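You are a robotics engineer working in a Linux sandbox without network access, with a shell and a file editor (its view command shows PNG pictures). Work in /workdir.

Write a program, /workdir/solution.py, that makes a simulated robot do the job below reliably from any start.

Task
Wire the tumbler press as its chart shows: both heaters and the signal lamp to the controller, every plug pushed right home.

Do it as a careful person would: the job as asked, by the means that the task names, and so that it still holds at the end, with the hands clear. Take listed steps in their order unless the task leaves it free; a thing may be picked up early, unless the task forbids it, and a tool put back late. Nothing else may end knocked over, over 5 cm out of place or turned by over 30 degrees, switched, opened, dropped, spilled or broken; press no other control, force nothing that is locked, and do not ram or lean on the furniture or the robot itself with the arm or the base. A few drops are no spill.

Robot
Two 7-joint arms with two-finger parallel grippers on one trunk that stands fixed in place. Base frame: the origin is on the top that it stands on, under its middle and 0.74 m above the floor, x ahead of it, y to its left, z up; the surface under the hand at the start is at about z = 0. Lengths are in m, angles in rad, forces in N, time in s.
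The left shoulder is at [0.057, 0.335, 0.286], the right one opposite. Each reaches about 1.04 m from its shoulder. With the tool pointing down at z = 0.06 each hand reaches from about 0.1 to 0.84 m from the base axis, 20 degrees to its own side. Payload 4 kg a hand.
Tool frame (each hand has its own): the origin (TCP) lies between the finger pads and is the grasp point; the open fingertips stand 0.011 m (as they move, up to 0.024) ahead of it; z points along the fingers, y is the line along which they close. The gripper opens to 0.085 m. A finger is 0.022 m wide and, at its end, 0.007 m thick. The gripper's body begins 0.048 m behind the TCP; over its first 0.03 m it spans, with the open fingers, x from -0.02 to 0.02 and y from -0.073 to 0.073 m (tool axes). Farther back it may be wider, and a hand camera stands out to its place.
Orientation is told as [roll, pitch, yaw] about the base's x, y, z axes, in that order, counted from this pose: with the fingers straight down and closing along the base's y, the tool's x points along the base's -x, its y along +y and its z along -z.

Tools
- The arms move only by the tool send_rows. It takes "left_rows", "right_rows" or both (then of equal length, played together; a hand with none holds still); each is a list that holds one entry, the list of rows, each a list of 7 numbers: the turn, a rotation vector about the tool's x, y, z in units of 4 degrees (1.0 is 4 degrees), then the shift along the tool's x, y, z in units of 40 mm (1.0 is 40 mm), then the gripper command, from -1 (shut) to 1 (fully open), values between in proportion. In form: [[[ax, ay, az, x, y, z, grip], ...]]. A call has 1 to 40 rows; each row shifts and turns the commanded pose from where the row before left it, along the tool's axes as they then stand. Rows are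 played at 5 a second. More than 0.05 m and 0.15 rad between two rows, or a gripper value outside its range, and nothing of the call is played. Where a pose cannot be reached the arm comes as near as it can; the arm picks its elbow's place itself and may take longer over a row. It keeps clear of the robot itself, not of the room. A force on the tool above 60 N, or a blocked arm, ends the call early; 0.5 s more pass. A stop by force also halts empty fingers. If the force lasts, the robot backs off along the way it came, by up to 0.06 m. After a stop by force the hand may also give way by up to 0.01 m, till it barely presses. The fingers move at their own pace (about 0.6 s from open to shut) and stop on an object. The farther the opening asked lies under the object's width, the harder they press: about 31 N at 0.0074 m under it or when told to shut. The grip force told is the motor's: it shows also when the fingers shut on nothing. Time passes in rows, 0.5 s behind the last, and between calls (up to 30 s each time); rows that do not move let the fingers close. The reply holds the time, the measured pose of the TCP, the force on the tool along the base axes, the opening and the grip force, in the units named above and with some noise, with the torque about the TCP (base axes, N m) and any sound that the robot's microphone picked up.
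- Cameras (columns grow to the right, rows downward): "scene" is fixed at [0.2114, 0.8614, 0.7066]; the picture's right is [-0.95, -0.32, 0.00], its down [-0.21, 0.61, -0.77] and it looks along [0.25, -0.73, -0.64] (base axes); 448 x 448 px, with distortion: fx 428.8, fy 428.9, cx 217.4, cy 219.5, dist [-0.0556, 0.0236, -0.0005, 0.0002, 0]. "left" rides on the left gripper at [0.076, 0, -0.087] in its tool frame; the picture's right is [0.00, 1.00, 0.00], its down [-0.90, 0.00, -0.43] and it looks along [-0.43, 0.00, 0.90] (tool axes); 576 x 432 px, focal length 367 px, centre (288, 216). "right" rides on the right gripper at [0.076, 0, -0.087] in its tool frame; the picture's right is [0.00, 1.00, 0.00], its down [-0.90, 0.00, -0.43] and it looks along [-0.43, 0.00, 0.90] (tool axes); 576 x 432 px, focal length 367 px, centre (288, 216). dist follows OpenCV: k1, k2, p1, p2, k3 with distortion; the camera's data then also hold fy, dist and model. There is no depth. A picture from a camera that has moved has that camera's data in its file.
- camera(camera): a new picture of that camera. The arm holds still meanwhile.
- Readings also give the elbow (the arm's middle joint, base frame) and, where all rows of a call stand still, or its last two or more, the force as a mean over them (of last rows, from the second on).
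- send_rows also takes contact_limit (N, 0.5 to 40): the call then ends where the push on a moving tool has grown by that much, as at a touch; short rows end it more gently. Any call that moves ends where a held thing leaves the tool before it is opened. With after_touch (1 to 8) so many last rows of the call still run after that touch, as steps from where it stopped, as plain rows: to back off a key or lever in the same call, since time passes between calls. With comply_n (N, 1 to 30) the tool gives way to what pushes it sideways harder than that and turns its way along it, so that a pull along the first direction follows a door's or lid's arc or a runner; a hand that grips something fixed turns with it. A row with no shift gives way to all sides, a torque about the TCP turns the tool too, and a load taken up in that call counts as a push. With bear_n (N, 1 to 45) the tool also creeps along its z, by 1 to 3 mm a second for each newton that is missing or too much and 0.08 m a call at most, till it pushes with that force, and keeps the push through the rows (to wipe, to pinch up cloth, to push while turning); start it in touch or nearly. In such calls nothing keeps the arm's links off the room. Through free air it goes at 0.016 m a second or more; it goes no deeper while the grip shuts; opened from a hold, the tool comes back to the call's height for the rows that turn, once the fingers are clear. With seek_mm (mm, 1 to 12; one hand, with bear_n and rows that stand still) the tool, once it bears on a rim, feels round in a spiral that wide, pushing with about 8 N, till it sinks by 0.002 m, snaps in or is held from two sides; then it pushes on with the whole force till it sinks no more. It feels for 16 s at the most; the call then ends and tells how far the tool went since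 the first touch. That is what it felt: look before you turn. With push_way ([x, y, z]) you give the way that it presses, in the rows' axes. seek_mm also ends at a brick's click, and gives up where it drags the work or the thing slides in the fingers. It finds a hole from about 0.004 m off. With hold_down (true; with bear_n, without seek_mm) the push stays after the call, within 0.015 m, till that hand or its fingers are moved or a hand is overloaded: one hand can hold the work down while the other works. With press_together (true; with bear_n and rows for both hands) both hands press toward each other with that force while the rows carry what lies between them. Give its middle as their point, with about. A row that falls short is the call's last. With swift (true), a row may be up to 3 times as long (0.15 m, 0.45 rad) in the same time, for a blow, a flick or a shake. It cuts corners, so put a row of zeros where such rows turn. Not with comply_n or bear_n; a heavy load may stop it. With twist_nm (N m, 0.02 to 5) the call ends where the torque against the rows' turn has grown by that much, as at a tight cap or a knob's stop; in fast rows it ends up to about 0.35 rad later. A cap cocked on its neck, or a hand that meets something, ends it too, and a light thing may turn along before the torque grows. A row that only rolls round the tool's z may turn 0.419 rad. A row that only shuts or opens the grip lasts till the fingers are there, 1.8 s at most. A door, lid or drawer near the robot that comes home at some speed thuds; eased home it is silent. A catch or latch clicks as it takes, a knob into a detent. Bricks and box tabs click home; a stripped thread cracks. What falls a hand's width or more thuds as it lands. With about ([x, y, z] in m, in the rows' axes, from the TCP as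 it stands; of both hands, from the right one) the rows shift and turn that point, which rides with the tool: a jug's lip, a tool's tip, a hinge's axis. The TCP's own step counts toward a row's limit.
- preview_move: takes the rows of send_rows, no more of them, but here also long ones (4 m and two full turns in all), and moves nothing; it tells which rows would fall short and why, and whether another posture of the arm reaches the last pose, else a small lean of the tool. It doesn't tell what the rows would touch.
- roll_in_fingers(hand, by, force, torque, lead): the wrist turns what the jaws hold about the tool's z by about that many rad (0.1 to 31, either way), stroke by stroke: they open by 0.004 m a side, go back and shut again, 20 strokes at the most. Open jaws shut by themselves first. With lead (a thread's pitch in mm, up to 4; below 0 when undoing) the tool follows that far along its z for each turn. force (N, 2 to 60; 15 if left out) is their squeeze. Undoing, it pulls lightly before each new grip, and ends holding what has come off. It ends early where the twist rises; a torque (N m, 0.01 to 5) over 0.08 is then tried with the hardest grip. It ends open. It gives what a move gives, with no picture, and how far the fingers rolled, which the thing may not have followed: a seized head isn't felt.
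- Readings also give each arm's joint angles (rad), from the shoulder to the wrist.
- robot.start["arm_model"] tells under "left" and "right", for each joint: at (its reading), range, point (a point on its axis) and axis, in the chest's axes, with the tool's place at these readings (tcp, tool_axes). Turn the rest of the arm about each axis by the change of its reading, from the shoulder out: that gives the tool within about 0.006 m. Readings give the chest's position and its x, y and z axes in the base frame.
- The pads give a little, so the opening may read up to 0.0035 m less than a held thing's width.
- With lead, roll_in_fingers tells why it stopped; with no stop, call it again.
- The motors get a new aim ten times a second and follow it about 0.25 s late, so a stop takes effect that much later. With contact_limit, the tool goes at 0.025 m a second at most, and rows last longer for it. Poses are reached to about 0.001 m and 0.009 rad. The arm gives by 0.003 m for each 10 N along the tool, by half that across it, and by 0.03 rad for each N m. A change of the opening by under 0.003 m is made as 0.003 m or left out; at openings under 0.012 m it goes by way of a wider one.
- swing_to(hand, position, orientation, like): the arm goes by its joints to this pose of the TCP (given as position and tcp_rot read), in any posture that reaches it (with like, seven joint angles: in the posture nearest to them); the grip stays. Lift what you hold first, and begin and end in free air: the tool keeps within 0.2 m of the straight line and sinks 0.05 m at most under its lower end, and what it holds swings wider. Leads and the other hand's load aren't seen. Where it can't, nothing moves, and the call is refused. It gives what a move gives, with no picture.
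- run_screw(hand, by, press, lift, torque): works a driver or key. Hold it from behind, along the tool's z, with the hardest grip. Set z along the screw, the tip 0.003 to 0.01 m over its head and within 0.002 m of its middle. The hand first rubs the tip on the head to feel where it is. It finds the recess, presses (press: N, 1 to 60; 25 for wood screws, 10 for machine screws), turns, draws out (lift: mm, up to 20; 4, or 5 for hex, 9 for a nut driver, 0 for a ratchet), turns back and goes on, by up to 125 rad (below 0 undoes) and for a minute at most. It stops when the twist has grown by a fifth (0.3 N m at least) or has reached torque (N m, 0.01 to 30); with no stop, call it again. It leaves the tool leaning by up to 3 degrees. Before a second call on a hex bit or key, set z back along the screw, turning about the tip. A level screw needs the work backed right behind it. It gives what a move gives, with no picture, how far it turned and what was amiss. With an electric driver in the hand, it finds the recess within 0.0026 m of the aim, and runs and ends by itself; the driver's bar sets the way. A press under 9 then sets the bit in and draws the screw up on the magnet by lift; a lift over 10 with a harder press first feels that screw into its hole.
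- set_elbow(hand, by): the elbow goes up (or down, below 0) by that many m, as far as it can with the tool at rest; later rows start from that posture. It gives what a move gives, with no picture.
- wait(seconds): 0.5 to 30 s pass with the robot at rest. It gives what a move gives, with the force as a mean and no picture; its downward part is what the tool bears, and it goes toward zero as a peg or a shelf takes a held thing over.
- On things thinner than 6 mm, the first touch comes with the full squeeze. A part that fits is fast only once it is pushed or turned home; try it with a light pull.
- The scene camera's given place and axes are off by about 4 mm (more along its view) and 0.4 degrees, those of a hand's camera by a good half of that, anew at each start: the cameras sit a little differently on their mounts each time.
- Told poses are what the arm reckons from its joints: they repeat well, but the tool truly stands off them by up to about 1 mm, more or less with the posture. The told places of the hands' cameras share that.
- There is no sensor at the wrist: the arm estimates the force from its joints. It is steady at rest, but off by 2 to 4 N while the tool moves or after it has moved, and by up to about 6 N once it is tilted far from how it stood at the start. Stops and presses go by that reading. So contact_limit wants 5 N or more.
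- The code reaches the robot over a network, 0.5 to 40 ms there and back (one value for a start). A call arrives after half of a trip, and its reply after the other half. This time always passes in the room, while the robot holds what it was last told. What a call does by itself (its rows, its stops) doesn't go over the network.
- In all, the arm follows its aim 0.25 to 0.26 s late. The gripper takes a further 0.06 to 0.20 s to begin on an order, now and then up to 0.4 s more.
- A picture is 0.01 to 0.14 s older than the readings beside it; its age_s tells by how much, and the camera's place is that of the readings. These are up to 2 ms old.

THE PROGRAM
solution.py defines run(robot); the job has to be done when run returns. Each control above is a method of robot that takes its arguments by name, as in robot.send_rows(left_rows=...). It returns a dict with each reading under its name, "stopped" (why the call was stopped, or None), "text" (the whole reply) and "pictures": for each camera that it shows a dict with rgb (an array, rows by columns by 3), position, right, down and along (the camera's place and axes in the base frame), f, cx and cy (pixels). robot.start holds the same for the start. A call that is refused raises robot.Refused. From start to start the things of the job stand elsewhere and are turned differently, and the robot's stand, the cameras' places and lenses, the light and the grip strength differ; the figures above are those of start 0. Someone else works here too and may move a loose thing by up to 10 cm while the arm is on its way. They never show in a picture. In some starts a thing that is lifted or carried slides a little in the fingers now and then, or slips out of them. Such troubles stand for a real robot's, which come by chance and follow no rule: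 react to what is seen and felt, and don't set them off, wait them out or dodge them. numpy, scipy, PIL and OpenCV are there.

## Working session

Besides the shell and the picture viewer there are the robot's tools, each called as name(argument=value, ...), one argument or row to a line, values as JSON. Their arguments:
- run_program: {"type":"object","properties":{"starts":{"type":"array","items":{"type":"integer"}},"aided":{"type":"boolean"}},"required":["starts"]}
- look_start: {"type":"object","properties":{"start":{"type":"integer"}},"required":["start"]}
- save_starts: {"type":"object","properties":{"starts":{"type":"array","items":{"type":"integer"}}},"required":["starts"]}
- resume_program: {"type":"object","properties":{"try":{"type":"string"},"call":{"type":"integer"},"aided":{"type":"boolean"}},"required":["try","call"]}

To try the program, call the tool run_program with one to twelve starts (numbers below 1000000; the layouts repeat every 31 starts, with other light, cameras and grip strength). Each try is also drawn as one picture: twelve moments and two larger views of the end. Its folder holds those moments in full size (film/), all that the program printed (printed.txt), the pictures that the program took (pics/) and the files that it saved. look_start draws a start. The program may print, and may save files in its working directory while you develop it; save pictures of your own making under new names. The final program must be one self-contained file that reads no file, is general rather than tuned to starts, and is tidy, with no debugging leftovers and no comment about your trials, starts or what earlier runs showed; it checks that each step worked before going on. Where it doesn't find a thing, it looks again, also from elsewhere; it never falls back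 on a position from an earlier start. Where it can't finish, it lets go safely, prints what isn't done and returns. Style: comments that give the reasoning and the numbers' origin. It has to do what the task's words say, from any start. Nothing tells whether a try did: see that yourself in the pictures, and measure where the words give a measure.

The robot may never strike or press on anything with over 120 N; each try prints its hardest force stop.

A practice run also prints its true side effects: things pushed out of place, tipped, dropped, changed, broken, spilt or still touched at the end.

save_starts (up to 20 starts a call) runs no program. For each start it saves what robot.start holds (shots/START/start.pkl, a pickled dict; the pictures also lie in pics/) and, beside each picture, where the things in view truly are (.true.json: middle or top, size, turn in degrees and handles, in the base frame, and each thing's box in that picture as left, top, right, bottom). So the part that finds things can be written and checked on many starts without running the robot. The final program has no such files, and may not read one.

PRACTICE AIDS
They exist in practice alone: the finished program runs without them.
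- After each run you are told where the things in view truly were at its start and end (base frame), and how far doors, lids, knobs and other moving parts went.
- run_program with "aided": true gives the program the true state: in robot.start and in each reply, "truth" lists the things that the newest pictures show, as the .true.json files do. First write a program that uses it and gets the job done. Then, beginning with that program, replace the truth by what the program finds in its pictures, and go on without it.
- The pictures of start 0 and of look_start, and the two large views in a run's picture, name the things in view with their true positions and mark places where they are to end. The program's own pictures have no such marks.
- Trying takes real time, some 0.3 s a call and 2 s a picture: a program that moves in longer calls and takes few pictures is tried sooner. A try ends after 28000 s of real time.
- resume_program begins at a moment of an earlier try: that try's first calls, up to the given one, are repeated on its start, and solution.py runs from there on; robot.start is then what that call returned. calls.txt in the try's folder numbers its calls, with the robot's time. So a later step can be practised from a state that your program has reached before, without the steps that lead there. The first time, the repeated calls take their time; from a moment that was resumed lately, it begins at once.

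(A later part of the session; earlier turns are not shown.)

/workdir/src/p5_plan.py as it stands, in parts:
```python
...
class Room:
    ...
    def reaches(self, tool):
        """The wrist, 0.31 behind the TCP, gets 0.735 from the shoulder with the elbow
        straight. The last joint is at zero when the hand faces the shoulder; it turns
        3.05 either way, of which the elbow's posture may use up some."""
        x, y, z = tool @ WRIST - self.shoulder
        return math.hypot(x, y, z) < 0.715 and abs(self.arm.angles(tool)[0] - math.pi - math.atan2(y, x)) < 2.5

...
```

```bash
cd /workdir; cat src/p7_job.py
```

```text
# ---------------------------------------------------------------------------
# The job
# ---------------------------------------------------------------------------

TRAVEL_LEVEL = 0.11     # with the TCP this high, the fingertips pass over seated plugs
SNAG = 10               # a carried plug is let be at this force: the reading is off by up to 6 N


class Job:
    """The steps that bring the plugs into their sockets."""

    def __init__(self, arm):
        self.arm = arm
        self.layout = Layout(arm)
        self.home = set()       # seated plugs that were heard to snap, or felt or seen to be home
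        self.held = None        # the pose, in the tool frame, of the plug in the fingers

    def travel(self, goal):
        self.arm.go(*self.layout.room.route(goal, TRAVEL_LEVEL))

    def view(self):
        return View(self.arm.picture(), self.arm.other_shoulder, self.layout.seated)

    def survey(self):
        """Look over the table and the sockets. If a plug is missing, look again from farther out."""
        arm, layout = self.arm, self.layout
        arm.opening = FULLY_OPEN
        if arm.heard.pop("pop", 0):     # some plug has been pulled out
            self.home.clear()
        # The hand keeps 0.165 from the axis of the other arm's column.
        column = arm.other_shoulder[1]
        low, high = (max(-0.33, column + 0.165), 0.39) if column < 0 else (-0.33, min(0.39, column - 0.165))
        views = []
        for x, z, lean, count in ((0.11, 0.35, -0.3, 4), (0.21, 0.3, -0.05, 5)):
            for y in np.linspace(low, high, count)[::-1 if arm.pose.p[1] > 0.03 else 1]:
                tool = arm.viewpoint((x, y, z), math.pi, lean)
                if layout.room.allows(tool, FULLY_OPEN, 0.02):
                    self.travel(tool)
                    views.append(arm.picture())
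            self.check_sockets(views[:4])
            looks = [View(picture, arm.other_shoulder, layout.seated) for picture in views]
            layout.update([(view, [plug for kind in KINDS for plug in view.plugs(kind)]) for view in looks])
            if len(layout.loose) + len(layout.seated) == len(SOCKETS):
                break

    def check_sockets(self, pictures):
        """See whether the plugs that are not known to be home are so, or have fallen out.
        One that has not snapped stands 4 mm proud or more; the pictures tell that to 1 mm."""
        for socket in self.layout.seated - self.home:
            nearest = min(pictures, key=lambda picture: abs(picture.camera.p[1] - socket.y))
            gap = View(nearest, self.arm.other_shoulder).gap(socket)
            dbg("gap", _S["gaps"][-1])  # DEV
            if gap is None:
                self.layout.seated.remove(socket)
            elif gap < 0.0022:
                self.home.add(socket)

    # ----- moving plugs about

    def come_down(self, tool):
        """Lower the hand onto a pose from just above; returns how much too high it stopped."""
        arm = self.arm
        arm.go(tool.shifted(0.022 * Z))
        arm.settle(tool.shifted(0.022 * Z), 0.0007)
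        arm.move(tool, step=0.005, contact_limit=6)
        dbg("down", (arm.pose.p - tool.p) * 1000, arm.force)  # DEV
        return arm.pose.p[2] - tool.p[2]

    def pick_up(self, socket, grip):
        """Take the plug and lift it."""
        arm, layout = self.arm, self.layout
        expected = layout.loose[socket]
        covered = covering(layout.clutter(socket), expected)
        arm.opening = grip.opening
        self.travel((expected.pose @ grip.tool).shifted(HOVER * Z))
        # A last look from close by: it is sharper, and someone may have moved a lead.
        view = self.view()
        plugs = [plug for kind in KINDS for plug in view.plugs(kind)]
        same = [plug for plug in plugs if plug.kind is socket.kind and plug.pose.angle_to(expected.pose) < 0.35
                and np.linalg.norm(plug.pose.p - expected.pose.p) < 0.009]
        if not same:
            raise Trouble("the plug is not where it was seen")
        plug = layout.loose[socket] = view.sharpen(same[0])
        layout.cables.take_over(Cables([(view, plugs + [plug])]), plug.pose.p)
        if covering(layout.clutter(socket), plug) > covered + 8:
            raise Trouble("a cable lies across the plug")
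        tool = plug.pose @ grip.tool
        dbg("hover", plug.pose.p, round(math.degrees(plug.pose.heading)), round(plug.fit, 2), tnear(plug.pose.p), "angles", arm.angles(tool))  # DEV
        if not layout.room.free(tool, grip.opening, 0.0005):
            raise Trouble("there is no room for the hand")
        if self.come_down(tool) > (0.005 if grip.by == "ends" else 0.0035):
            raise Trouble("a finger has come down on something")
        width = arm.grip(0)
        dbg("width", width, arm.read("finger_force"))  # DEV
        if abs(width - (BODY if grip.by == "ends" else plug.kind.width)) > 0.0012:
            raise Trouble(f"the fingers closed to {width * 1000:.1f} mm")
        held = arm.pose.inverse() @ plug.pose
        self.held = held.shifted(-held.p[1] * Y) if grip.by == "ends" else as_gripped(held)
        _S["extra"] = dict(kind=plug.kind.name, held=(self.held.p, self.held.R), ends=grip.by == "ends")  # DEV

    def carry(self, goal, level=0):
        """Move with a plug in the fingers; stop if its cable snags, and check that it is still there."""
        arm = self.arm
        width = arm.read("grip_width")
        stopped = arm.move(*self.layout.room.route(goal, level), step=0.02, contact_limit=SNAG)
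        if stopped or arm.read("grip_width") < width - 0.003:
            raise Trouble(f"carrying ended early: {stopped or 'the plug has slipped out'}")

    def lay_down(self, socket, opening):
        """Put the held plug on the table in a clear place and let go of it."""
        arm, layout = self.arm, self.layout
        tool = landing(layout.room, layout.clutter(socket), socket, arm.pose @ self.held, self.held,
                       opening, partner(socket) in layout.seated)
        if tool is None:
            raise Trouble("there is no clear place for the plug")
        dbg("landing", (tool @ self.held).p, round(math.degrees((tool @ self.held).heading)))  # DEV
        self.carry(tool.shifted(0.01 * Z), level=tool.p[2] + 0.035)
        arm.move(tool.shifted(-0.001 * Z), step=0.004, contact_limit=5)
        self.release(socket, opening)

    def release(self, socket, opening):
        """Open the fingers and lift them clear."""
        if self.held:
            self.layout.last_seen[socket] = self.arm.pose @ self.held
        self.arm.grip(opening)
        self.held = None
        self.arm.move(self.arm.pose.shifted(HOVER * Z), step=0.015)

    def drag(self, socket, grip):
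        """Pinch the cable against the table, and pull so that the plug slides after it."""
        arm = self.arm
        arm.opening = grip.opening
        self.travel(grip.tool.shifted(HOVER * Z))
        if self.view().on_cable(socket.kind, grip.tool @ (FINGERTIP * Z)) < 0.5:
            raise Trouble("the cable is not where it was seen")
        if self.come_down(grip.tool.shifted(-0.003 * Z)) > 0.0055:
            raise Trouble("a finger has come down on something")
        width = arm.grip(0)
        dbg("pinch", grip.tool.p, grip.pull, width)  # DEV
        if width > socket.kind.cable + 0.002:
            raise Trouble(f"the fingers closed to {width * 1000:.1f} mm")
        lifted = arm.pose.shifted(0.007 * Z)
        stopped = arm.move(lifted, lifted.shifted(grip.pull), step=0.02, contact_limit=SNAG)
        self.layout.last_seen[socket] = self.layout.last_seen[socket].shifted(0.7 * (arm.pose.p - lifted.p))
        if stopped:
            raise Trouble(f"dragging ended early: {stopped}")
        self.release(socket, grip.opening)

    # ----- plugging in

    def feel(self, distance, limit):
        """Go toward the press until the force has grown by limit; returns how far."""
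        arm, start = self.arm, self.arm.pose
        arm.move(start.shifted(-distance * X), step=0.002, contact_limit=limit)
        dbg("feel", limit, "went", round((start.p[0] - arm.pose.p[0]) * 1000, 1), bool(arm.readings["stopped"]), ((arm.pose.p - start.p) * 1000)[1:].round(1))  # DEV
        return start.p[0] - arm.pose.p[0]

    def push(self, end):
        """Push straight toward the press till a snap is heard, the TCP as far as x = end at most.

        Under load the arm rides up and tips, which jams a pin. So the push grows in steps
        of about 4 N, each of which also brings the hand back onto its line; the line itself
        gives way to side forces beyond the 3 N that the reading may be off by. Plugs snap
        at 15 to 21 N.
        """
        arm = self.arm
        line, unloaded, aim = arm.pose, arm.force, arm.pose
        for _ in range(16):
            force = arm.force - unloaded
            if force[0] > (14 if arm.heard["snap"] else 28) or arm.pose.p[0] < end:
                break
            excess = np.sign(force) * np.maximum(abs(force) - 3, 0)
            line = Pose([arm.pose.p[0] - 0.003, *(line.p + 0.0002 * excess)[1:]], line.R)
            step = arm.pose.inverse() @ line
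            aim = aim @ step
            if arm.play([arm.row(step), arm.row()]):
                return
            _S.setdefault("push", []).append(f"{(arm.pose.p[0] - end) * 1000:.1f}:{arm.force[0]:.0f}" + "!" * ("snap" in arm.readings["text"]))  # DEV
        dbg("push", " ".join(_S.pop("push", [])), arm.force.round(1), (arm.pose.p[1:] * 1000).round(1))  # DEV
        # The aim has run ahead of the hand, which would spring on when it opens.
        arm.play([arm.row(aim.inverse() @ arm.pose), arm.row()])

    def look_in_hand(self, kind):
        held = self.view().held(kind, self.held)
        if held is None:
            raise Trouble("the plug does not show in the fingers")
        self.held = held
        dbg("staged", (self.arm.pose @ held @ [(kind.pin - BOOT) / 2, 0, 0]), tnear((self.arm.pose @ held).p))  # DEV

    def seat_held(self, socket):
        tool = seat(self.layout.room, socket, self.held)
        # A plug that sits less than 3 mm above the fingertips slips out under the push.
        if tool is None or self.held.p[2] > FINGERTIP - 0.003:
            raise Trouble("the plug sits badly in the fingers")
        return tool

    def plug_in(self, socket):
        """Bring the held plug before its socket, find the hole and push it in."""
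        arm, kind = self.arm, socket.kind
        tool = self.seat_held(socket)
        self.carry(tool.shifted(STAGE * X + 0.005 * Z), level=tool.p[2] + 0.022)
        # A socket takes a pin from 3 mm off. The plug's height in the fingers is least sure.
        for rise in (0, -0.003, 0.003):
            if rise:
                self.carry(arm.pose.shifted(STAGE * X))
            self.look_in_hand(kind)
            tool = self.seat_held(socket)
            before = tool.shifted([kind.pin + 0.004, 0, rise])
            self.carry(before)
            arm.settle(before)
            arm.heard["snap"] = 0
            # On the plate a harder push gets no farther; in the hole it gets on by millimetres.
            self.feel(0.014, 5)
            if self.feel(kind.pin + 0.008, 12) > 0.0018 or arm.heard["snap"]:
                break
        else:
            raise Trouble("the pin did not find its hole")
        self.push(tool.p[0] - 0.003)
        if arm.heard["snap"]:
            self.home.add(socket)
        else:
            # The plug has slid in the fingers. It may be let go if it is far enough in to stay.
            self.look_in_hand(kind)
            if (arm.pose @ self.held @ [BODY / 2 + kind.pin, 0, 0])[0] > -0.003:
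                raise Trouble("the pin did not go in")
        self.layout.seated.add(socket)
        self.release(socket, kind.width + SIDE_PLAY)

    def press_home(self, socket):
        """Push a plug that stands proud by its rear face, the fingertips astride its boot.
        Unlike a grip on its sides, this cannot slip."""
        arm, kind = self.arm, socket.kind
        room = Room(arm, self.layout.seated - {socket})
        for lean in (0.05, 0.1, 0.2, 0.29, 0.38):
            # The pads' front edges are on the rear face, down to 2.5 mm under its middle.
            axes = hand_axes(0, lean)
            edge = axes @ [-0.011, 0, FINGERTIP]
            tool = seat(room, socket, Pose([-BODY / 2, 0, -0.0025] - edge, axes).inverse())
            if tool:
                break
        else:
            raise Trouble("the arm cannot get behind the plug")
        behind = tool.shifted((kind.pin + 0.002) * X)
        arm.opening = 0.03
        self.travel(behind.shifted(HOVER * Z))
        arm.move(behind, step=0.005, contact_limit=6)
        arm.settle(behind)
        arm.grip(0.009)
        arm.heard["snap"] = 0
        self.feel(kind.pin + 0.005, 8)
        self.push(tool.p[0] - 0.002)
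        dbg("pressed to", (arm.pose.p - tool.p) * 1000)  # DEV
        if arm.heard["snap"] or abs(arm.pose.p[0] - tool.p[0]) < 0.0015:
            self.home.add(socket)
        self.release(socket, 0.03)

    # ----- the whole

    def let_go(self, socket, opening):
        """After trouble: lay down what the fingers hold, and get the hand up and clear."""
        arm = self.arm
        if self.held and arm.read("grip_width") > 0.006:
            try:
                if arm.pose.p[2] > 0.045 and arm.pose.p[0] < 0.06:      # out of the socket first
                    self.carry(arm.pose.shifted(0.025 * X))
                return self.lay_down(socket, opening)
            except Trouble as trouble:
                print(f"{socket.name}: {trouble}")
                arm.move(arm.pose.shifted(-(arm.pose @ self.held).p[2] * Z), step=0.005, contact_limit=6)
        self.release(socket, opening)

    def step(self):
        """Do the next thing; False if there is nothing more that can be done."""
        layout = self.layout
        proud = [s for s in SOCKETS if s in layout.seated - self.home and layout.tries[s, "rear"] < 3]
        choice = (proud[0], Grip("rear", None, 0.03, 0)) if proud else layout.choose()
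        if choice is None:
            return False
        socket, grip = choice
        dbg("=====", tag(socket), grip.by, round(grip.cost, 1))  # DEV
        layout.tries[socket, grip.by] += 1
        try:
            if grip.by == "rear":
                self.press_home(socket)
            elif grip.by == "cable":
                self.drag(socket, grip)
            else:
                self.pick_up(socket, grip)
                if grip.by == "sides":
                    self.plug_in(socket)
                else:
                    self.lay_down(socket, grip.opening)
        except Trouble as trouble:
            print(f"{socket.name}: {trouble}")
            self.let_go(socket, grip.opening)
        return True

    def work(self):
        for _ in range(45):
            if len(self.home) == len(SOCKETS):
                self.home.clear()       # the last survey is to show them all afresh
            self.survey()
            if not self.step():
                return


def run(robot):
    job = Job(find_press(robot))
    job.work()
    missing = [socket.name for socket in SOCKETS if socket not in job.home]
    print("Not done: " + ", ".join(missing) if missing else "All ten plugs are home.")
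```

```bash
cd /workdir; cat src/p3_see.py src/p4_cables.py; cat dev/dbg.py; cat dev/build.sh dev/d dev/s
```

```text
# ---------------------------------------------------------------------------
# Seeing plugs
# ---------------------------------------------------------------------------

@dataclass(eq=False)
class Plug:
    """A plug's pose has its origin in the middle of the body and x along the pin."""
    kind: Kind
    pose: Pose
    fit: float = 0.0


def plug_part(kind, part):
    """Points that span the "body", "boot" or "pin" of a plug."""
    if part == "body" and not kind.round:
        half = np.array([BODY, kind.width, kind.height]) / 2     # with edges bevelled by 1.7 mm
        return np.array([signs * (half - 0.0017 * (1 - axis)) for axis in np.eye(3)
                         for signs in itertools.product((-1, 1), repeat=3)])
    if part == "boot":
        ends = ((-BODY / 2 - BOOT, 0.006, 0.006), (-BODY / 2, 0.008, 0.008))
    elif part == "pin":
        height = kind.pin_width if kind.round else 0.0045
        ends = [(x, kind.pin_width, height) for x in (BODY / 2, BODY / 2 + kind.pin)]
    else:
        ends = [(x, kind.width - 0.0005, kind.height - 0.0005) for x in (-BODY / 2, BODY / 2)]
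    if kind.round or part == "boot":
        rim = [(math.cos(a), math.sin(a)) for a in np.arange(24) * math.pi / 12]
    else:
        rim = list(itertools.product((-1, 1), repeat=2))
    return np.array([(x, y * w / 2, z * h / 2) for x, w, h in ends for y, z in rim])


PARTS = {(kind, part): plug_part(kind, part) for kind in KINDS for part in ("body", "boot", "pin")}
BOOT_END = np.array([-BODY / 2 - BOOT, 0, 0])

# A plan of the table in front of the press and beside its ends.
PLAN_PIXEL = 0.001
PLAN = grid(np.arange(-0.1, 0.26, PLAN_PIXEL), np.arange(-0.64, 0.68, PLAN_PIXEL), [0.0])[:, :, 0]


def plan_cells(points):
    return (np.asarray(points)[..., 1::-1] - PLAN[0, 0, 1::-1]) / PLAN_PIXEL


def on_plan(image, points):
    return sample(image, plan_cells(points).round())


def seated_pose(socket):
    return Pose([BODY / 2, socket.y, SOCKET_Z], turned(math.pi))


def area_sum(image):
    """A function that sums the image inside a convex outline, to a fraction of a pixel:
    on each of 48 scan lines it takes the difference of the row's running sum."""
    running = np.pad(np.cumsum(image, 1, float) - image / 2, ((0, 0), (0, 200)), "edge")
    steps = (np.arange(48)[:, None] + 0.5) / 48

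    def inside(outline):
        (columns, rows), (right, down) = outline.T, (np.roll(outline, -1, 0) - outline).T
        lines = rows.min() + steps * np.ptp(rows)
        t = (lines - rows) / np.where(down == 0, 1e-9, down)
        cuts = np.where((t >= 0) & (t <= 1), columns + t * right, np.nan)
        ends = [np.column_stack([end(cuts, axis=1), lines]) for end in (np.nanmin, np.nanmax)]
        return (sample(running, ends[1]) - sample(running, ends[0])).mean() * np.ptp(rows)
    return inside


def descend(cost, start=(0, 0, 0)):
    """The nearest minimum of a cost of three numbers, for each of which 1 is a fair step."""
    return minimize(cost, start, method="Nelder-Mead", options=dict(
        initial_simplex=start + np.vstack([np.zeros(3), np.eye(3)]), xatol=0.04, fatol=0.5)).x


class View:
    """A hand's picture, sorted into the three leads' colours, black and bare table."""

    def __init__(self, picture, column, seated=()):
        self.picture = picture
        sections = finger_sections(picture.opening)
        self.fingers = picture.covered([picture.tool @ (np.concatenate(pair) * [1, side, 1])
                                        for pair in zip(sections, sections[1:]) for side in (1, -1)], 3)
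        plugs = picture.covered([seated_pose(socket) @ PARTS[socket.kind, part]
                                 for socket in seated for part in ("body", "boot")], 3)
        self.table = self.table_pixels(column) & ~self.fingers
        self.open = self.table & ~plugs

        # Colours count against the table's, which takes out exposure and colour cast.
        rgb = cv2.GaussianBlur(picture.rgb.astype(np.float32), (0, 0), 0.8)
        table = rgb[self.open] if self.open.sum() > 5000 else rgb.reshape(-1, 3)
        table = table[np.argsort(table.sum(1))[int(0.3 * len(table)):int(0.7 * len(table))]]
        self.rgb = rgb / np.median(table, axis=0)
        red, green, blue = cv2.split(self.rgb)
        light = self.rgb.mean(2)
        # Closing over 50 mm wipes out leads and leaves the table with its soft shadows.
        size = int(0.05 * picture.focal[0] / picture.camera.p[2]) | 1
        ground = cv2.morphologyEx(cv2.GaussianBlur(light, (0, 0), 1.5), cv2.MORPH_CLOSE,
                                  np.ones((size, size))) + 1e-3
        # Red and yellow plugs measure 0.5 on their scales. Grey ones are 0.06 bluer than
        # the table, as its highlights are, but darker; shadows are darker but warmer.
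        bluish = cv2.GaussianBlur((blue - red) / (blue + red + 0.05), (0, 0), 0.8)
        self.black = ramp(self.rgb.max(2) / ground, 0.5, 0.33)
        self.colour = {
            HEAT: ramp((red - green) / (red + green + 0.05), 0.14, 0.3),
            PROBE: ramp((green - blue) / (green + blue + 0.05), 0.16, 0.34),
            LAMP: (ramp(bluish, 0.008, 0.03) * ramp(light / ground, 0.96, 0.88)
                   * ramp(light / ground, 0.25, 0.35))}

    def table_pixels(self, column):
        """Where the picture shows table rather than the press, the floor or the column."""
        eye, rays = self.picture.camera.p, self.picture.rays()
        run = rays[..., :2] * eye[2] / np.maximum(-rays[..., 2:], 1e-3)
        x, y = np.moveaxis(eye[:2] + run, -1, 0)
        front_y = eye[1] + run[..., 1] * eye[0] / np.maximum(eye[0] - x, 1e-3)
        beside = (np.maximum(y, front_y) < -0.325) | (np.minimum(y, front_y) > 0.42)
        to_column = column[:2] - eye[:2]
        nearest = np.clip(run @ to_column / ((run ** 2).sum(-1) + 1e-9), 0, 1)[..., None] * run
        return (((x > 0) | beside) & (x > -0.15) & (x < TABLE_EDGE + 0.005) & (abs(y) < 0.7)
                & (np.linalg.norm(nearest - to_column, axis=-1) > 0.056))

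    def evidence(self, kind, where):
        """Sums, over an outline, of what speaks for a plug's body and for its boot.
        What another lead, the fingers or the press may hide counts neither way."""
        own = self.colour[kind]
        others = sum(self.colour[k] for k in KINDS if k is not kind)
        return (area_sum(np.clip(2 * own + 0.9 * others - 1, -1, 1) * where),
                area_sum(np.clip(2 * self.black + own + others - 1, -1, 1) * where))

    def sharpness(self, kind, where):
        """A function that scores a plug's pose by how the picture lightens outward across
        its outlines. By Gauss's theorem that is the gradient's divergence summed inside."""
        def across(light):
            right, down = np.gradient(light, axis=1), np.gradient(light, axis=0)
            scale = where / np.maximum(np.hypot(right, down), 0.12)     # no edge counts over 1
            return area_sum(np.gradient(right * scale, axis=1) + np.gradient(down * scale, axis=0))

        # Bodies are dark in their weakest colour, the boot even in its strongest.
        body, boot = across(self.rgb.min(2)), across(self.rgb.max(2))
        # The metal pin, seen over the body's front edge, may be dark or as bright as the table.
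        nose = PARTS[kind, "pin"].copy()
        nose[:len(nose) // 2, 2] = kind.height / 2 - 0.001
        outline = self.picture.outline
        return lambda pose: (body(outline(pose @ PARTS[kind, "body"])) + max(body(outline(pose @ nose)), 0)
                             + boot(outline(pose @ PARTS[kind, "boot"])))

    def plugs(self, kind):
        """The plugs of a kind that lie on the table."""
        own = self.colour[kind] * self.open
        body, boot = self.evidence(kind, self.open)
        cable = cv2.dilate(own, np.ones((5, 5)))
        found = []
        for start in self.blobs(kind, own):
            fits = [self.fit_lying(kind, start + [0, 0, turn], body, boot, cable)
                    for turn in (0, math.pi)]
            found.append(max(fits, key=lambda plug: plug.fit))
        return [plug for plug in found if plug.fit > 0.45]

    def blobs(self, kind, own):
        """(x, y, heading) of the places where a body-sized patch is mostly of its colour.
        A cable alone fills a third of such a patch."""
        plan = sample(own, self.picture.project(PLAN + Z * kind.height / 2))
        offsets = grid(*[np.arange(-15, 16) * PLAN_PIXEL] * 2)
        headings = np.arange(12) * math.pi / 12
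        shares = []
        for heading in headings:
            patch = (abs(offsets @ turned(heading)[:2, :2]) < [0.013, 0.45 * kind.width]).all(-1)
            shares.append(cv2.filter2D(plan, -1, patch / patch.sum()))
        share = cv2.GaussianBlur(np.max(shares, axis=0), (0, 0), 1.5)
        peaks = np.argwhere((share > 0.48) & (share == cv2.dilate(share, np.ones((11, 11)))))
        peaks = sorted(peaks, key=lambda peak: -share[tuple(peak)])[:10]
        return [np.array([*PLAN[i, j, :2], headings[np.argmax([s[i, j] for s in shares])]])
                for i, j in peaks]

    def fit_lying(self, kind, start, body, boot, cable):
        """Fit a lying plug's outline from start. The black boot with the cable behind it
        tells the rear from the front, and a plug from two cables side by side."""
        def pose(v):
            return Pose([*(start[:2] + v[:2] * 0.004), kind.height / 2], turned(start[2] + v[2] * 0.2))

        def outlines(v):
            return [self.picture.outline(pose(v) @ PARTS[kind, part]) for part in ("body", "boot")]

        def misfit(v):
            body_line, boot_line = outlines(v)
            return -body(body_line) - boot(boot_line)

        best = descend(misfit)
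        body_line, boot_line = outlines(best)
        line = np.linspace(0.026, 0.034, 5)[:, None] * X
        behind, ahead = (sample(cable, self.picture.project(pose(best) @ (line * side))).mean()
                         for side in (-1, 1))
        return Plug(kind, pose(best), 0.7 * body(body_line) / cv2.contourArea(body_line)
                    + 0.3 * boot(boot_line) / cv2.contourArea(boot_line) + 0.15 * (behind - ahead))

    def sharpen(self, plug):
        """Refine a lying plug's pose by its edges: colour alone misses the shaded rear face."""
        sharpness = self.sharpness(plug.kind, ~self.fingers)

        def pose(v):
            return plug.pose @ Pose([0.001 * v[0], 0.001 * v[1], 0], turned(0.04 * v[2]))

        def cost(v):
            return np.dot(v, v) - sharpness(pose(v))

        return Plug(plug.kind, pose(descend(cost, min(np.arange(-4, 3)[:, None] * X, key=cost))), plug.fit)

    def on_cable(self, kind, place):
        """How surely a cable of this kind lies within 4 mm of a place on the table."""
        near = grid(*[np.arange(-0.004, 0.0041, 0.001)] * 2, [0.003]) + [*place[:2], 0]
        return sample(self.colour[kind], self.picture.project(near)).max()

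    def held(self, kind, expected):
        """How the plug sits between the pads (tool frame), or None if it does not show.
        It can only have slid or tipped in their plane. Depth along the camera's ray shows
        poorly, so of equal fits the one nearest to the expected pose wins."""
        sharpness = self.sharpness(kind, ~self.fingers)

        def pose(v):
            return expected @ Pose([0.001 * v[0], 0, 0.001 * v[1]], turned(0, 0.04 * v[2]))

        def cost(v):
            return 3 * math.sqrt(1 + np.square(v) @ [1.5, 1, 0.7]) - sharpness(self.picture.tool @ pose(v))

        tries = grid(np.arange(-8, 9, 2), np.arange(-8, 7, 2), np.arange(-9, 10, 1.5)).reshape(-1, 3)
        best = min((descend(cost, start) for start in sorted(tries, key=cost)[:3]), key=cost)
        dbg("in hand", best.round(1), round(sharpness(self.picture.tool @ pose(best))))  # DEV
        # The outline is about 150 pixels long; a true fit scores 100 or more.
        return pose(best) if sharpness(self.picture.tool @ pose(best)) > 65 else None

    def gap(self, socket):
        """How far the plug in a socket stands proud, or None if there is none. Only its
        rear half counts, which shows against the table and not in the glossy front."""
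        sharpness = self.sharpness(socket.kind, self.table)
        gap = max(np.arange(-0.002, socket.kind.pin, 0.0005),
                  key=lambda gap: sharpness(seated_pose(socket).shifted(gap * X)))
        pose = seated_pose(socket).shifted(gap * X)
        outline = self.picture.outline(pose @ PARTS[socket.kind, "body"])
        share = area_sum(self.colour[socket.kind] * self.table)(outline) / (area_sum(1.0 * self.table)(outline) + 1)
        _S.setdefault("gaps", []).append((socket.name, round(gap * 1000, 1), round(share, 2), round(sharpness(pose))))  # DEV
        return gap if share > 0.55 or sharpness(pose) > 25 else None


# ---------------------------------------------------------------------------
# Seeing cables
# ---------------------------------------------------------------------------

LINK = 0.004        # a cable's course is a chain of points (x, y) this far apart


class Cables:
    """A plan of where the cables of each colour lie, from views with the plugs found in them."""

    def __init__(self, looks):
        pixels = [view.picture.project(PLAN + 0.003 * Z) for view, _ in looks]
        slants = []
        for (view, _), places in zip(looks, pixels):
            eye = view.picture.camera.p
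            slants.append(np.where(sample(view.open.astype(np.float32), places) > 0.99,
                                   np.linalg.norm((PLAN - eye)[..., :2], axis=-1) / eye[2], np.inf))
        steepest = np.min(slants, axis=0)
        self.unseen = np.isinf(steepest)
        self.colour = {kind: np.zeros(steepest.shape, np.float32) for kind in KINDS}
        for (view, plugs), places, slant in zip(looks, pixels, slants):
            for kind in KINDS:
                # Pins and boots pass for grey, so all plugs are left out of the grey map.
                parts = [plug.pose @ PARTS[plug.kind, part] for plug in plugs
                         for part in ("body",) * (plug.kind is kind) + ("boot", "pin") * (kind is LAMP)]
                cable = sample(view.colour[kind] * ~view.picture.covered(parts, 2), places)
                # The steepest view tells best. Views overlap a little, as a hanging cable
                # seems to lie farther off in each and might else fall between two.
                self.colour[kind] = np.maximum(self.colour[kind], cable * (slant < steepest + 0.12))

    def take_over(self, newer, place):
        """Use a newer plan round a place, as far as it shows the table there."""
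        told = ~newer.unseen & (np.linalg.norm((PLAN - place)[..., :2], axis=-1) < 0.04)
        for kind in KINDS:
            self.colour[kind][told] = newer.colour[kind][told]

    def others(self, kind):
        return np.max([self.colour[other] for other in KINDS if other is not kind], axis=0)

    def follow(self, plug):
        """A cable's course from its plug on: a beam search for the smooth line, as long as the
        cable, that keeps best to its colour. Where it may be hidden costs less than bare table."""
        own = cv2.GaussianBlur(self.colour[plug.kind], (0, 0), 1.0)
        reward = np.minimum(2.6 * own + 0.8 * np.maximum(self.others(plug.kind), self.unseen), 2)
        turns = np.array([-0.32, -0.14, -0.05, 0, 0.05, 0.14, 0.32])
        lines = (plug.pose @ BOOT_END)[None, None, :2]
        headings, scores = np.array([plug.pose.heading + math.pi]), np.zeros(1)
        for _ in range(round(CABLE_LENGTH / LINK) - 2):
            parent = np.repeat(np.arange(len(lines)), len(turns))
            headings = (headings[:, None] + turns).ravel()
            tips = lines[parent, -1] + LINK * np.column_stack([np.cos(headings), np.sin(headings)])
            scores = (scores[:, None] - 7 * turns ** 2).ravel() + sample(reward, plan_cells(tips))
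            # Of lines that have come to the same place and heading, only the best goes on.
            order = np.argsort(-scores)
            states = np.column_stack([tips / 0.002, headings / 0.15]).round()[order]
            kept = order[np.sort(np.unique(states, axis=0, return_index=True)[1])[:250]]
            lines = np.concatenate([lines[parent[kept]], tips[kept, None]], 1)
            headings, scores = headings[kept], scores[kept]
        return lines[0]

    def beneath(self, kind, course):
        """Which points of a course are hidden by a cable of another colour."""
        return (on_plan(self.colour[kind], course) < 0.5) & (on_plan(self.others(kind), course) > 0.5)


def crossings(a, b):
    """The numbers of the links of line a that cross line b."""
    def sides(line, points):
        along, to = np.diff(line, axis=0)[:, None], points - line[:-1, None]
        return along[..., 0] * to[..., 1] > along[..., 1] * to[..., 0]
    return np.nonzero(np.diff(sides(a, b), axis=1) & np.diff(sides(b, a), axis=1).T)[0]


# ======== DEV ONLY ========
import pickle as _pk, builtins as _b, sys as _sys, traceback as _tb, time as _time
np.set_printoptions(precision=4, suppress=True, linewidth=200)
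_LOG = []; _J = []; _S = dict(truth=None, arm=None, calls=0, t=0)
def dbg(*a):
    with open('dbg.txt', 'a') as f: _b.print(f"[{_S['calls']} t{_S['t']:.0f}]", *a, file=f)
def print(*a):
    dbg('PRINT', *a); _S.setdefault('out', []).append(' '.join(map(str, a)))
def truth_plugs():
    a = _S['arm']; out = []
    for t in _S['truth'] or []:
        if t['name'].endswith('plug'):
            out.append((t['name'][:4], a.frame.inverse() @ np.array(t['centre']), round(math.degrees(wrap(math.radians(t['yaw'] + 90) - a.frame.heading))), t['tilt']))
    return out
def tnear(p):
    l = truth_plugs()
    return min(l, key=lambda t: np.linalg.norm(t[1] - p)) if l else None
class _Robot:
    def __init__(s, r): s._r = r; s.start = r.start; s.Refused = r.Refused; _S['truth'] = r.start.get('truth')
    def __getattr__(s, n):
        f = getattr(s._r, n)
        def g(**k):
            r = f(**k); _S['calls'] += 1; _S['t'] = r.get('time', _S['t'])
            if 'truth' in r: _S['truth'] = r['truth']
            if _S['arm'] is not None:
                a = _S['arm']
                if a.side + '_elbow' in r: _J.append((_S['calls'], n, r[a.side + '_joint angles'], a.frame.inverse() @ np.array(r[a.side + '_elbow']), a.frame.inverse() @ np.array(r[a.side + '_position']), r[a.side + '_tcp_rot'], np.array(r[a.side + '_force']) @ a.frame.R, r[a.side + '_grip_width'], a.shoulder))
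            if True:
                ex = [l for l in r['text'].split('\n') if l and not l.startswith(('left_', 'right_', 'time', 'chest', 'left joints', 'right joints'))]
                if n == 'camera': ex = [l for l in ex if 'heard' in l]
                ex = [l[:110] for l in ex if 'changed by as much' not in l and l != 'heard: snap' and not l.startswith('stops so far')]
                if ex: dbg('   >>', n, ex)
            return r
        return g
_picture = Arm.picture
def _pic(self):
    p = _picture(self); _S['arm'] = self
    fr = _sys._getframe(1); names = []
    while fr and len(names) < 3: names.append(fr.f_code.co_name); fr = fr.f_back
    _LOG.append(dict(name=names, call=_S['calls'], rgb=p.rgb, cam=(p.camera.p, p.camera.R), tool=(p.tool.p, p.tool.R), opening=p.opening,
                     frame=(self.frame.p, self.frame.R), side=self.side, truth=truth_plugs(), extra=dict(_S.get('extra', {})), seated=[s.name for s in _S['layout'].seated] if 'layout' in _S else []))
    return p
Arm.picture = _pic
_run = run
def run(robot):
    t0 = _time.process_time()
    try: _run(_Robot(robot))
    except Exception:
        dbg(_tb.format_exc()); _b.print(_tb.format_exc()[-700:])
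    _pk.dump(_LOG, open('log.pkl', 'wb')); _pk.dump(_J, open('joints.pkl', 'wb'))
    _b.print('\n'.join(_S.get('out', [])[-1:])[-200:], '| calls', _S['calls'], 't', _S['t'], 'cpu', round(_time.process_time() - t0))
def dbg_plugs(job, plugs):
    _S['layout'] = job
    out = []
    for s, p in job.loose.items():
        t = tnear(p.pose.p)
        out.append(f"{tag(s)}({p.pose.p[0]*1000:.0f},{p.pose.p[1]*1000:.0f},{math.degrees(p.pose.heading):.0f}|{p.fit:.2f})")
    extra = [f"{p.kind.name}({p.pose.p[0]*1000:.0f},{p.pose.p[1]*1000:.0f}|{p.fit:.2f})" for p in plugs if p not in job.loose.values()]
    dbg('plugs', ' '.join(out), 'EXTRA ' + ' '.join(extra) if extra else '', 'MISSING ' + str([s.name for s in SOCKETS if s not in job.loose and s not in job.seated]) if len(job.loose) + len(job.seated) < 10 else '')
def tag(s): return f"{s.lead[0]}{s.lead[-1]}{'+' if s.y > partner(s).y else '-'}"
#!/bin/bash
# dev/build.sh [extra files...]  -> solution.py with debug wrapper ; dev/build.sh final -> clean
cd /workdir
if [ "$1" = final ]; then cat $(ls src/p*.py | LC_ALL=C sort) | grep -v '# DEV$' > solution.py; else cat $(ls src/p*.py | LC_ALL=C sort) "$@" dev/dbg.py > solution.py; fi
cat $(ls src/p*.py | LC_ALL=C sort) | grep -v '# DEV$' > tmp/sol.py
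python3 -m py_compile solution.py && wc -l solution.py
#!/bin/bash
# dev/d RUN : compact debug log
cat /workdir/runs/$1*/dbg.txt | sed 's/array//g; s/np.float64//g; s/  */ /g; s/\[ /[/g; s/ \]/]/g' | cut -c1-${2:-200}
#!/usr/bin/env python3
# dev/s RUN : one block per try: actions and troubles
import sys,glob,re
for d in sorted(glob.glob(f'/workdir/runs/{sys.argv[1]}*')):
    out=[]; last=''
    for l in open(d+'/dbg.txt'):
        m=re.match(r'\[(\d+) t(\d+)\] (.*)',l)
        if not m: out.append(l.strip()); continue
        c,t,r=m.groups(); last=f'calls {c} t {t}'
        if r.startswith('====='): out.append(c+':'+r[6:].replace('controller ','c').replace('heater ','h').replace(' sides',' S').replace(' ends',' E').replace('HEAT','H').replace('PROBE','P').replace(' 0.0','').replace(' ',''))
        elif r.startswith('PRINT'): out.append(f'\n    !{c} '+r[6:]+'\n   ')
        elif r.startswith('   >>') and 'stops so far' not in r[:40]: out.append(f'\n    ?{c} '+r.strip()[:150]+'\n   ')
        elif 'EXTRA' in r or 'MISSING' in r: out.append(f'\n    ?{c} '+r[min(r.find(k) for k in('EXTRA','MISSING') if k in r):][:120]+'\n   ')
    print(d[14:],last,'\n   ',re.sub(r'\n +\n','\n',' '.join(out)).rstrip()[:int(sys.argv[2]) if len(sys.argv)>2 else 1500])
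```

```bash
cd /workdir; sed -i 's/abs(self.arm.angles(tool)\[0\] - math.pi - math.atan2(y, x)) < 2.5/abs(self.arm.angles(tool)[0] - self.arm.sign * math.pi - math.atan2(y, x)) < 2.5/' src/p5_plan.py; grep -n "sign \* math.pi" src/p5_plan.py; dev/build.sh; cat tmp/ch.py; cd tmp; timeout 300 python3 ch.py 018_start1 2>&1 | cut -c1-400 | head -20; ls ../runs 2>/dev/null | head -3; ls ..
```

```text
51:        return math.hypot(x, y, z) < 0.715 and abs(self.arm.angles(tool)[0] - self.arm.sign * math.pi - math.atan2(y, x)) < 2.5
1677 solution.py
from tr import *
import sol
class FakeArm(Arm):
    def __init__(s,p):
        super().__init__(None,p.l['side'],{}); s.frame=Pose(*p.l['frame']); s._p=p.tool
    pose=property(lambda s:s._p)
def tag(s): return f"{s.lead[0]}{s.lead[-1]}{'+' if s.y > partner(s).y else '-'}"
def layout(ps,L=None):
    seated,looks,plugs,C=analyse(ps); L=L or Layout(FakeArm(ps[0])); L.seated=seated; L.update(looks); return L
if __name__=='__main__':
    src=open('/workdir/src/p6_job.py').read(); sol.dbg=print; sol.tag=tag; sol.dbg_plugs=lambda *a:0; exec(src,sol.__dict__); Layout=sol.Layout
    ims=[]
    for a in sys.argv[1:]:
        r,*n=a.split(':'); S=surveys(r)
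        for i in map(int,n or [0]):
            L=layout(S[i]); t0=time.time(); print(a,end=' '); ch=L.choose(); 
            im=mosaic(S[i]); 
            if ch:
                s,g=ch; cv2.circle(im,cell(L.courses[s][0]),20,(0,255,0),2)
                if g.by=='cable': a0=g.tool@(FINGERTIP*Z); cv2.arrowedLine(im,cell(a0),cell(a0+g.pull),(255,0,0),2)
                if g.by=='sides': cv2.polylines(im,[np.int32(plan_cells(bow(s,L.courses[s][-1])))],False,(255,0,255),1)
            im=crop(im).copy(); cv2.putText(im,f"{r} {S[i][0].l['call']} {ch and g.by} {time.time()-t0:.1f}s",(3,270),0,0.7,(0,120,0),2); ims.append(im)
    mont(ims,'/workdir/tmp/m.png',2,0.68)
018_start1 options hA+E4/4.4 pB-E4/4.9 hA+C5/5.4 lp-T3/6.1 lp-E4/7.1 pB-C7/7.5 pA+C6/7.8 lp-C6/9.1 hB+S0/10.5 lp+S0/12.0 hA-S1/12.1 pB+E4/12.2 pA+T16/17.9 pA+E17/18.9 pB+C11/19.5 pA-S0/29.8 hB-S0/33.3
002_start1
004_start6
005_start6
__pycache__
dev
pics
runs
shots
solution.py
src
src_v1
start0
tmp
```

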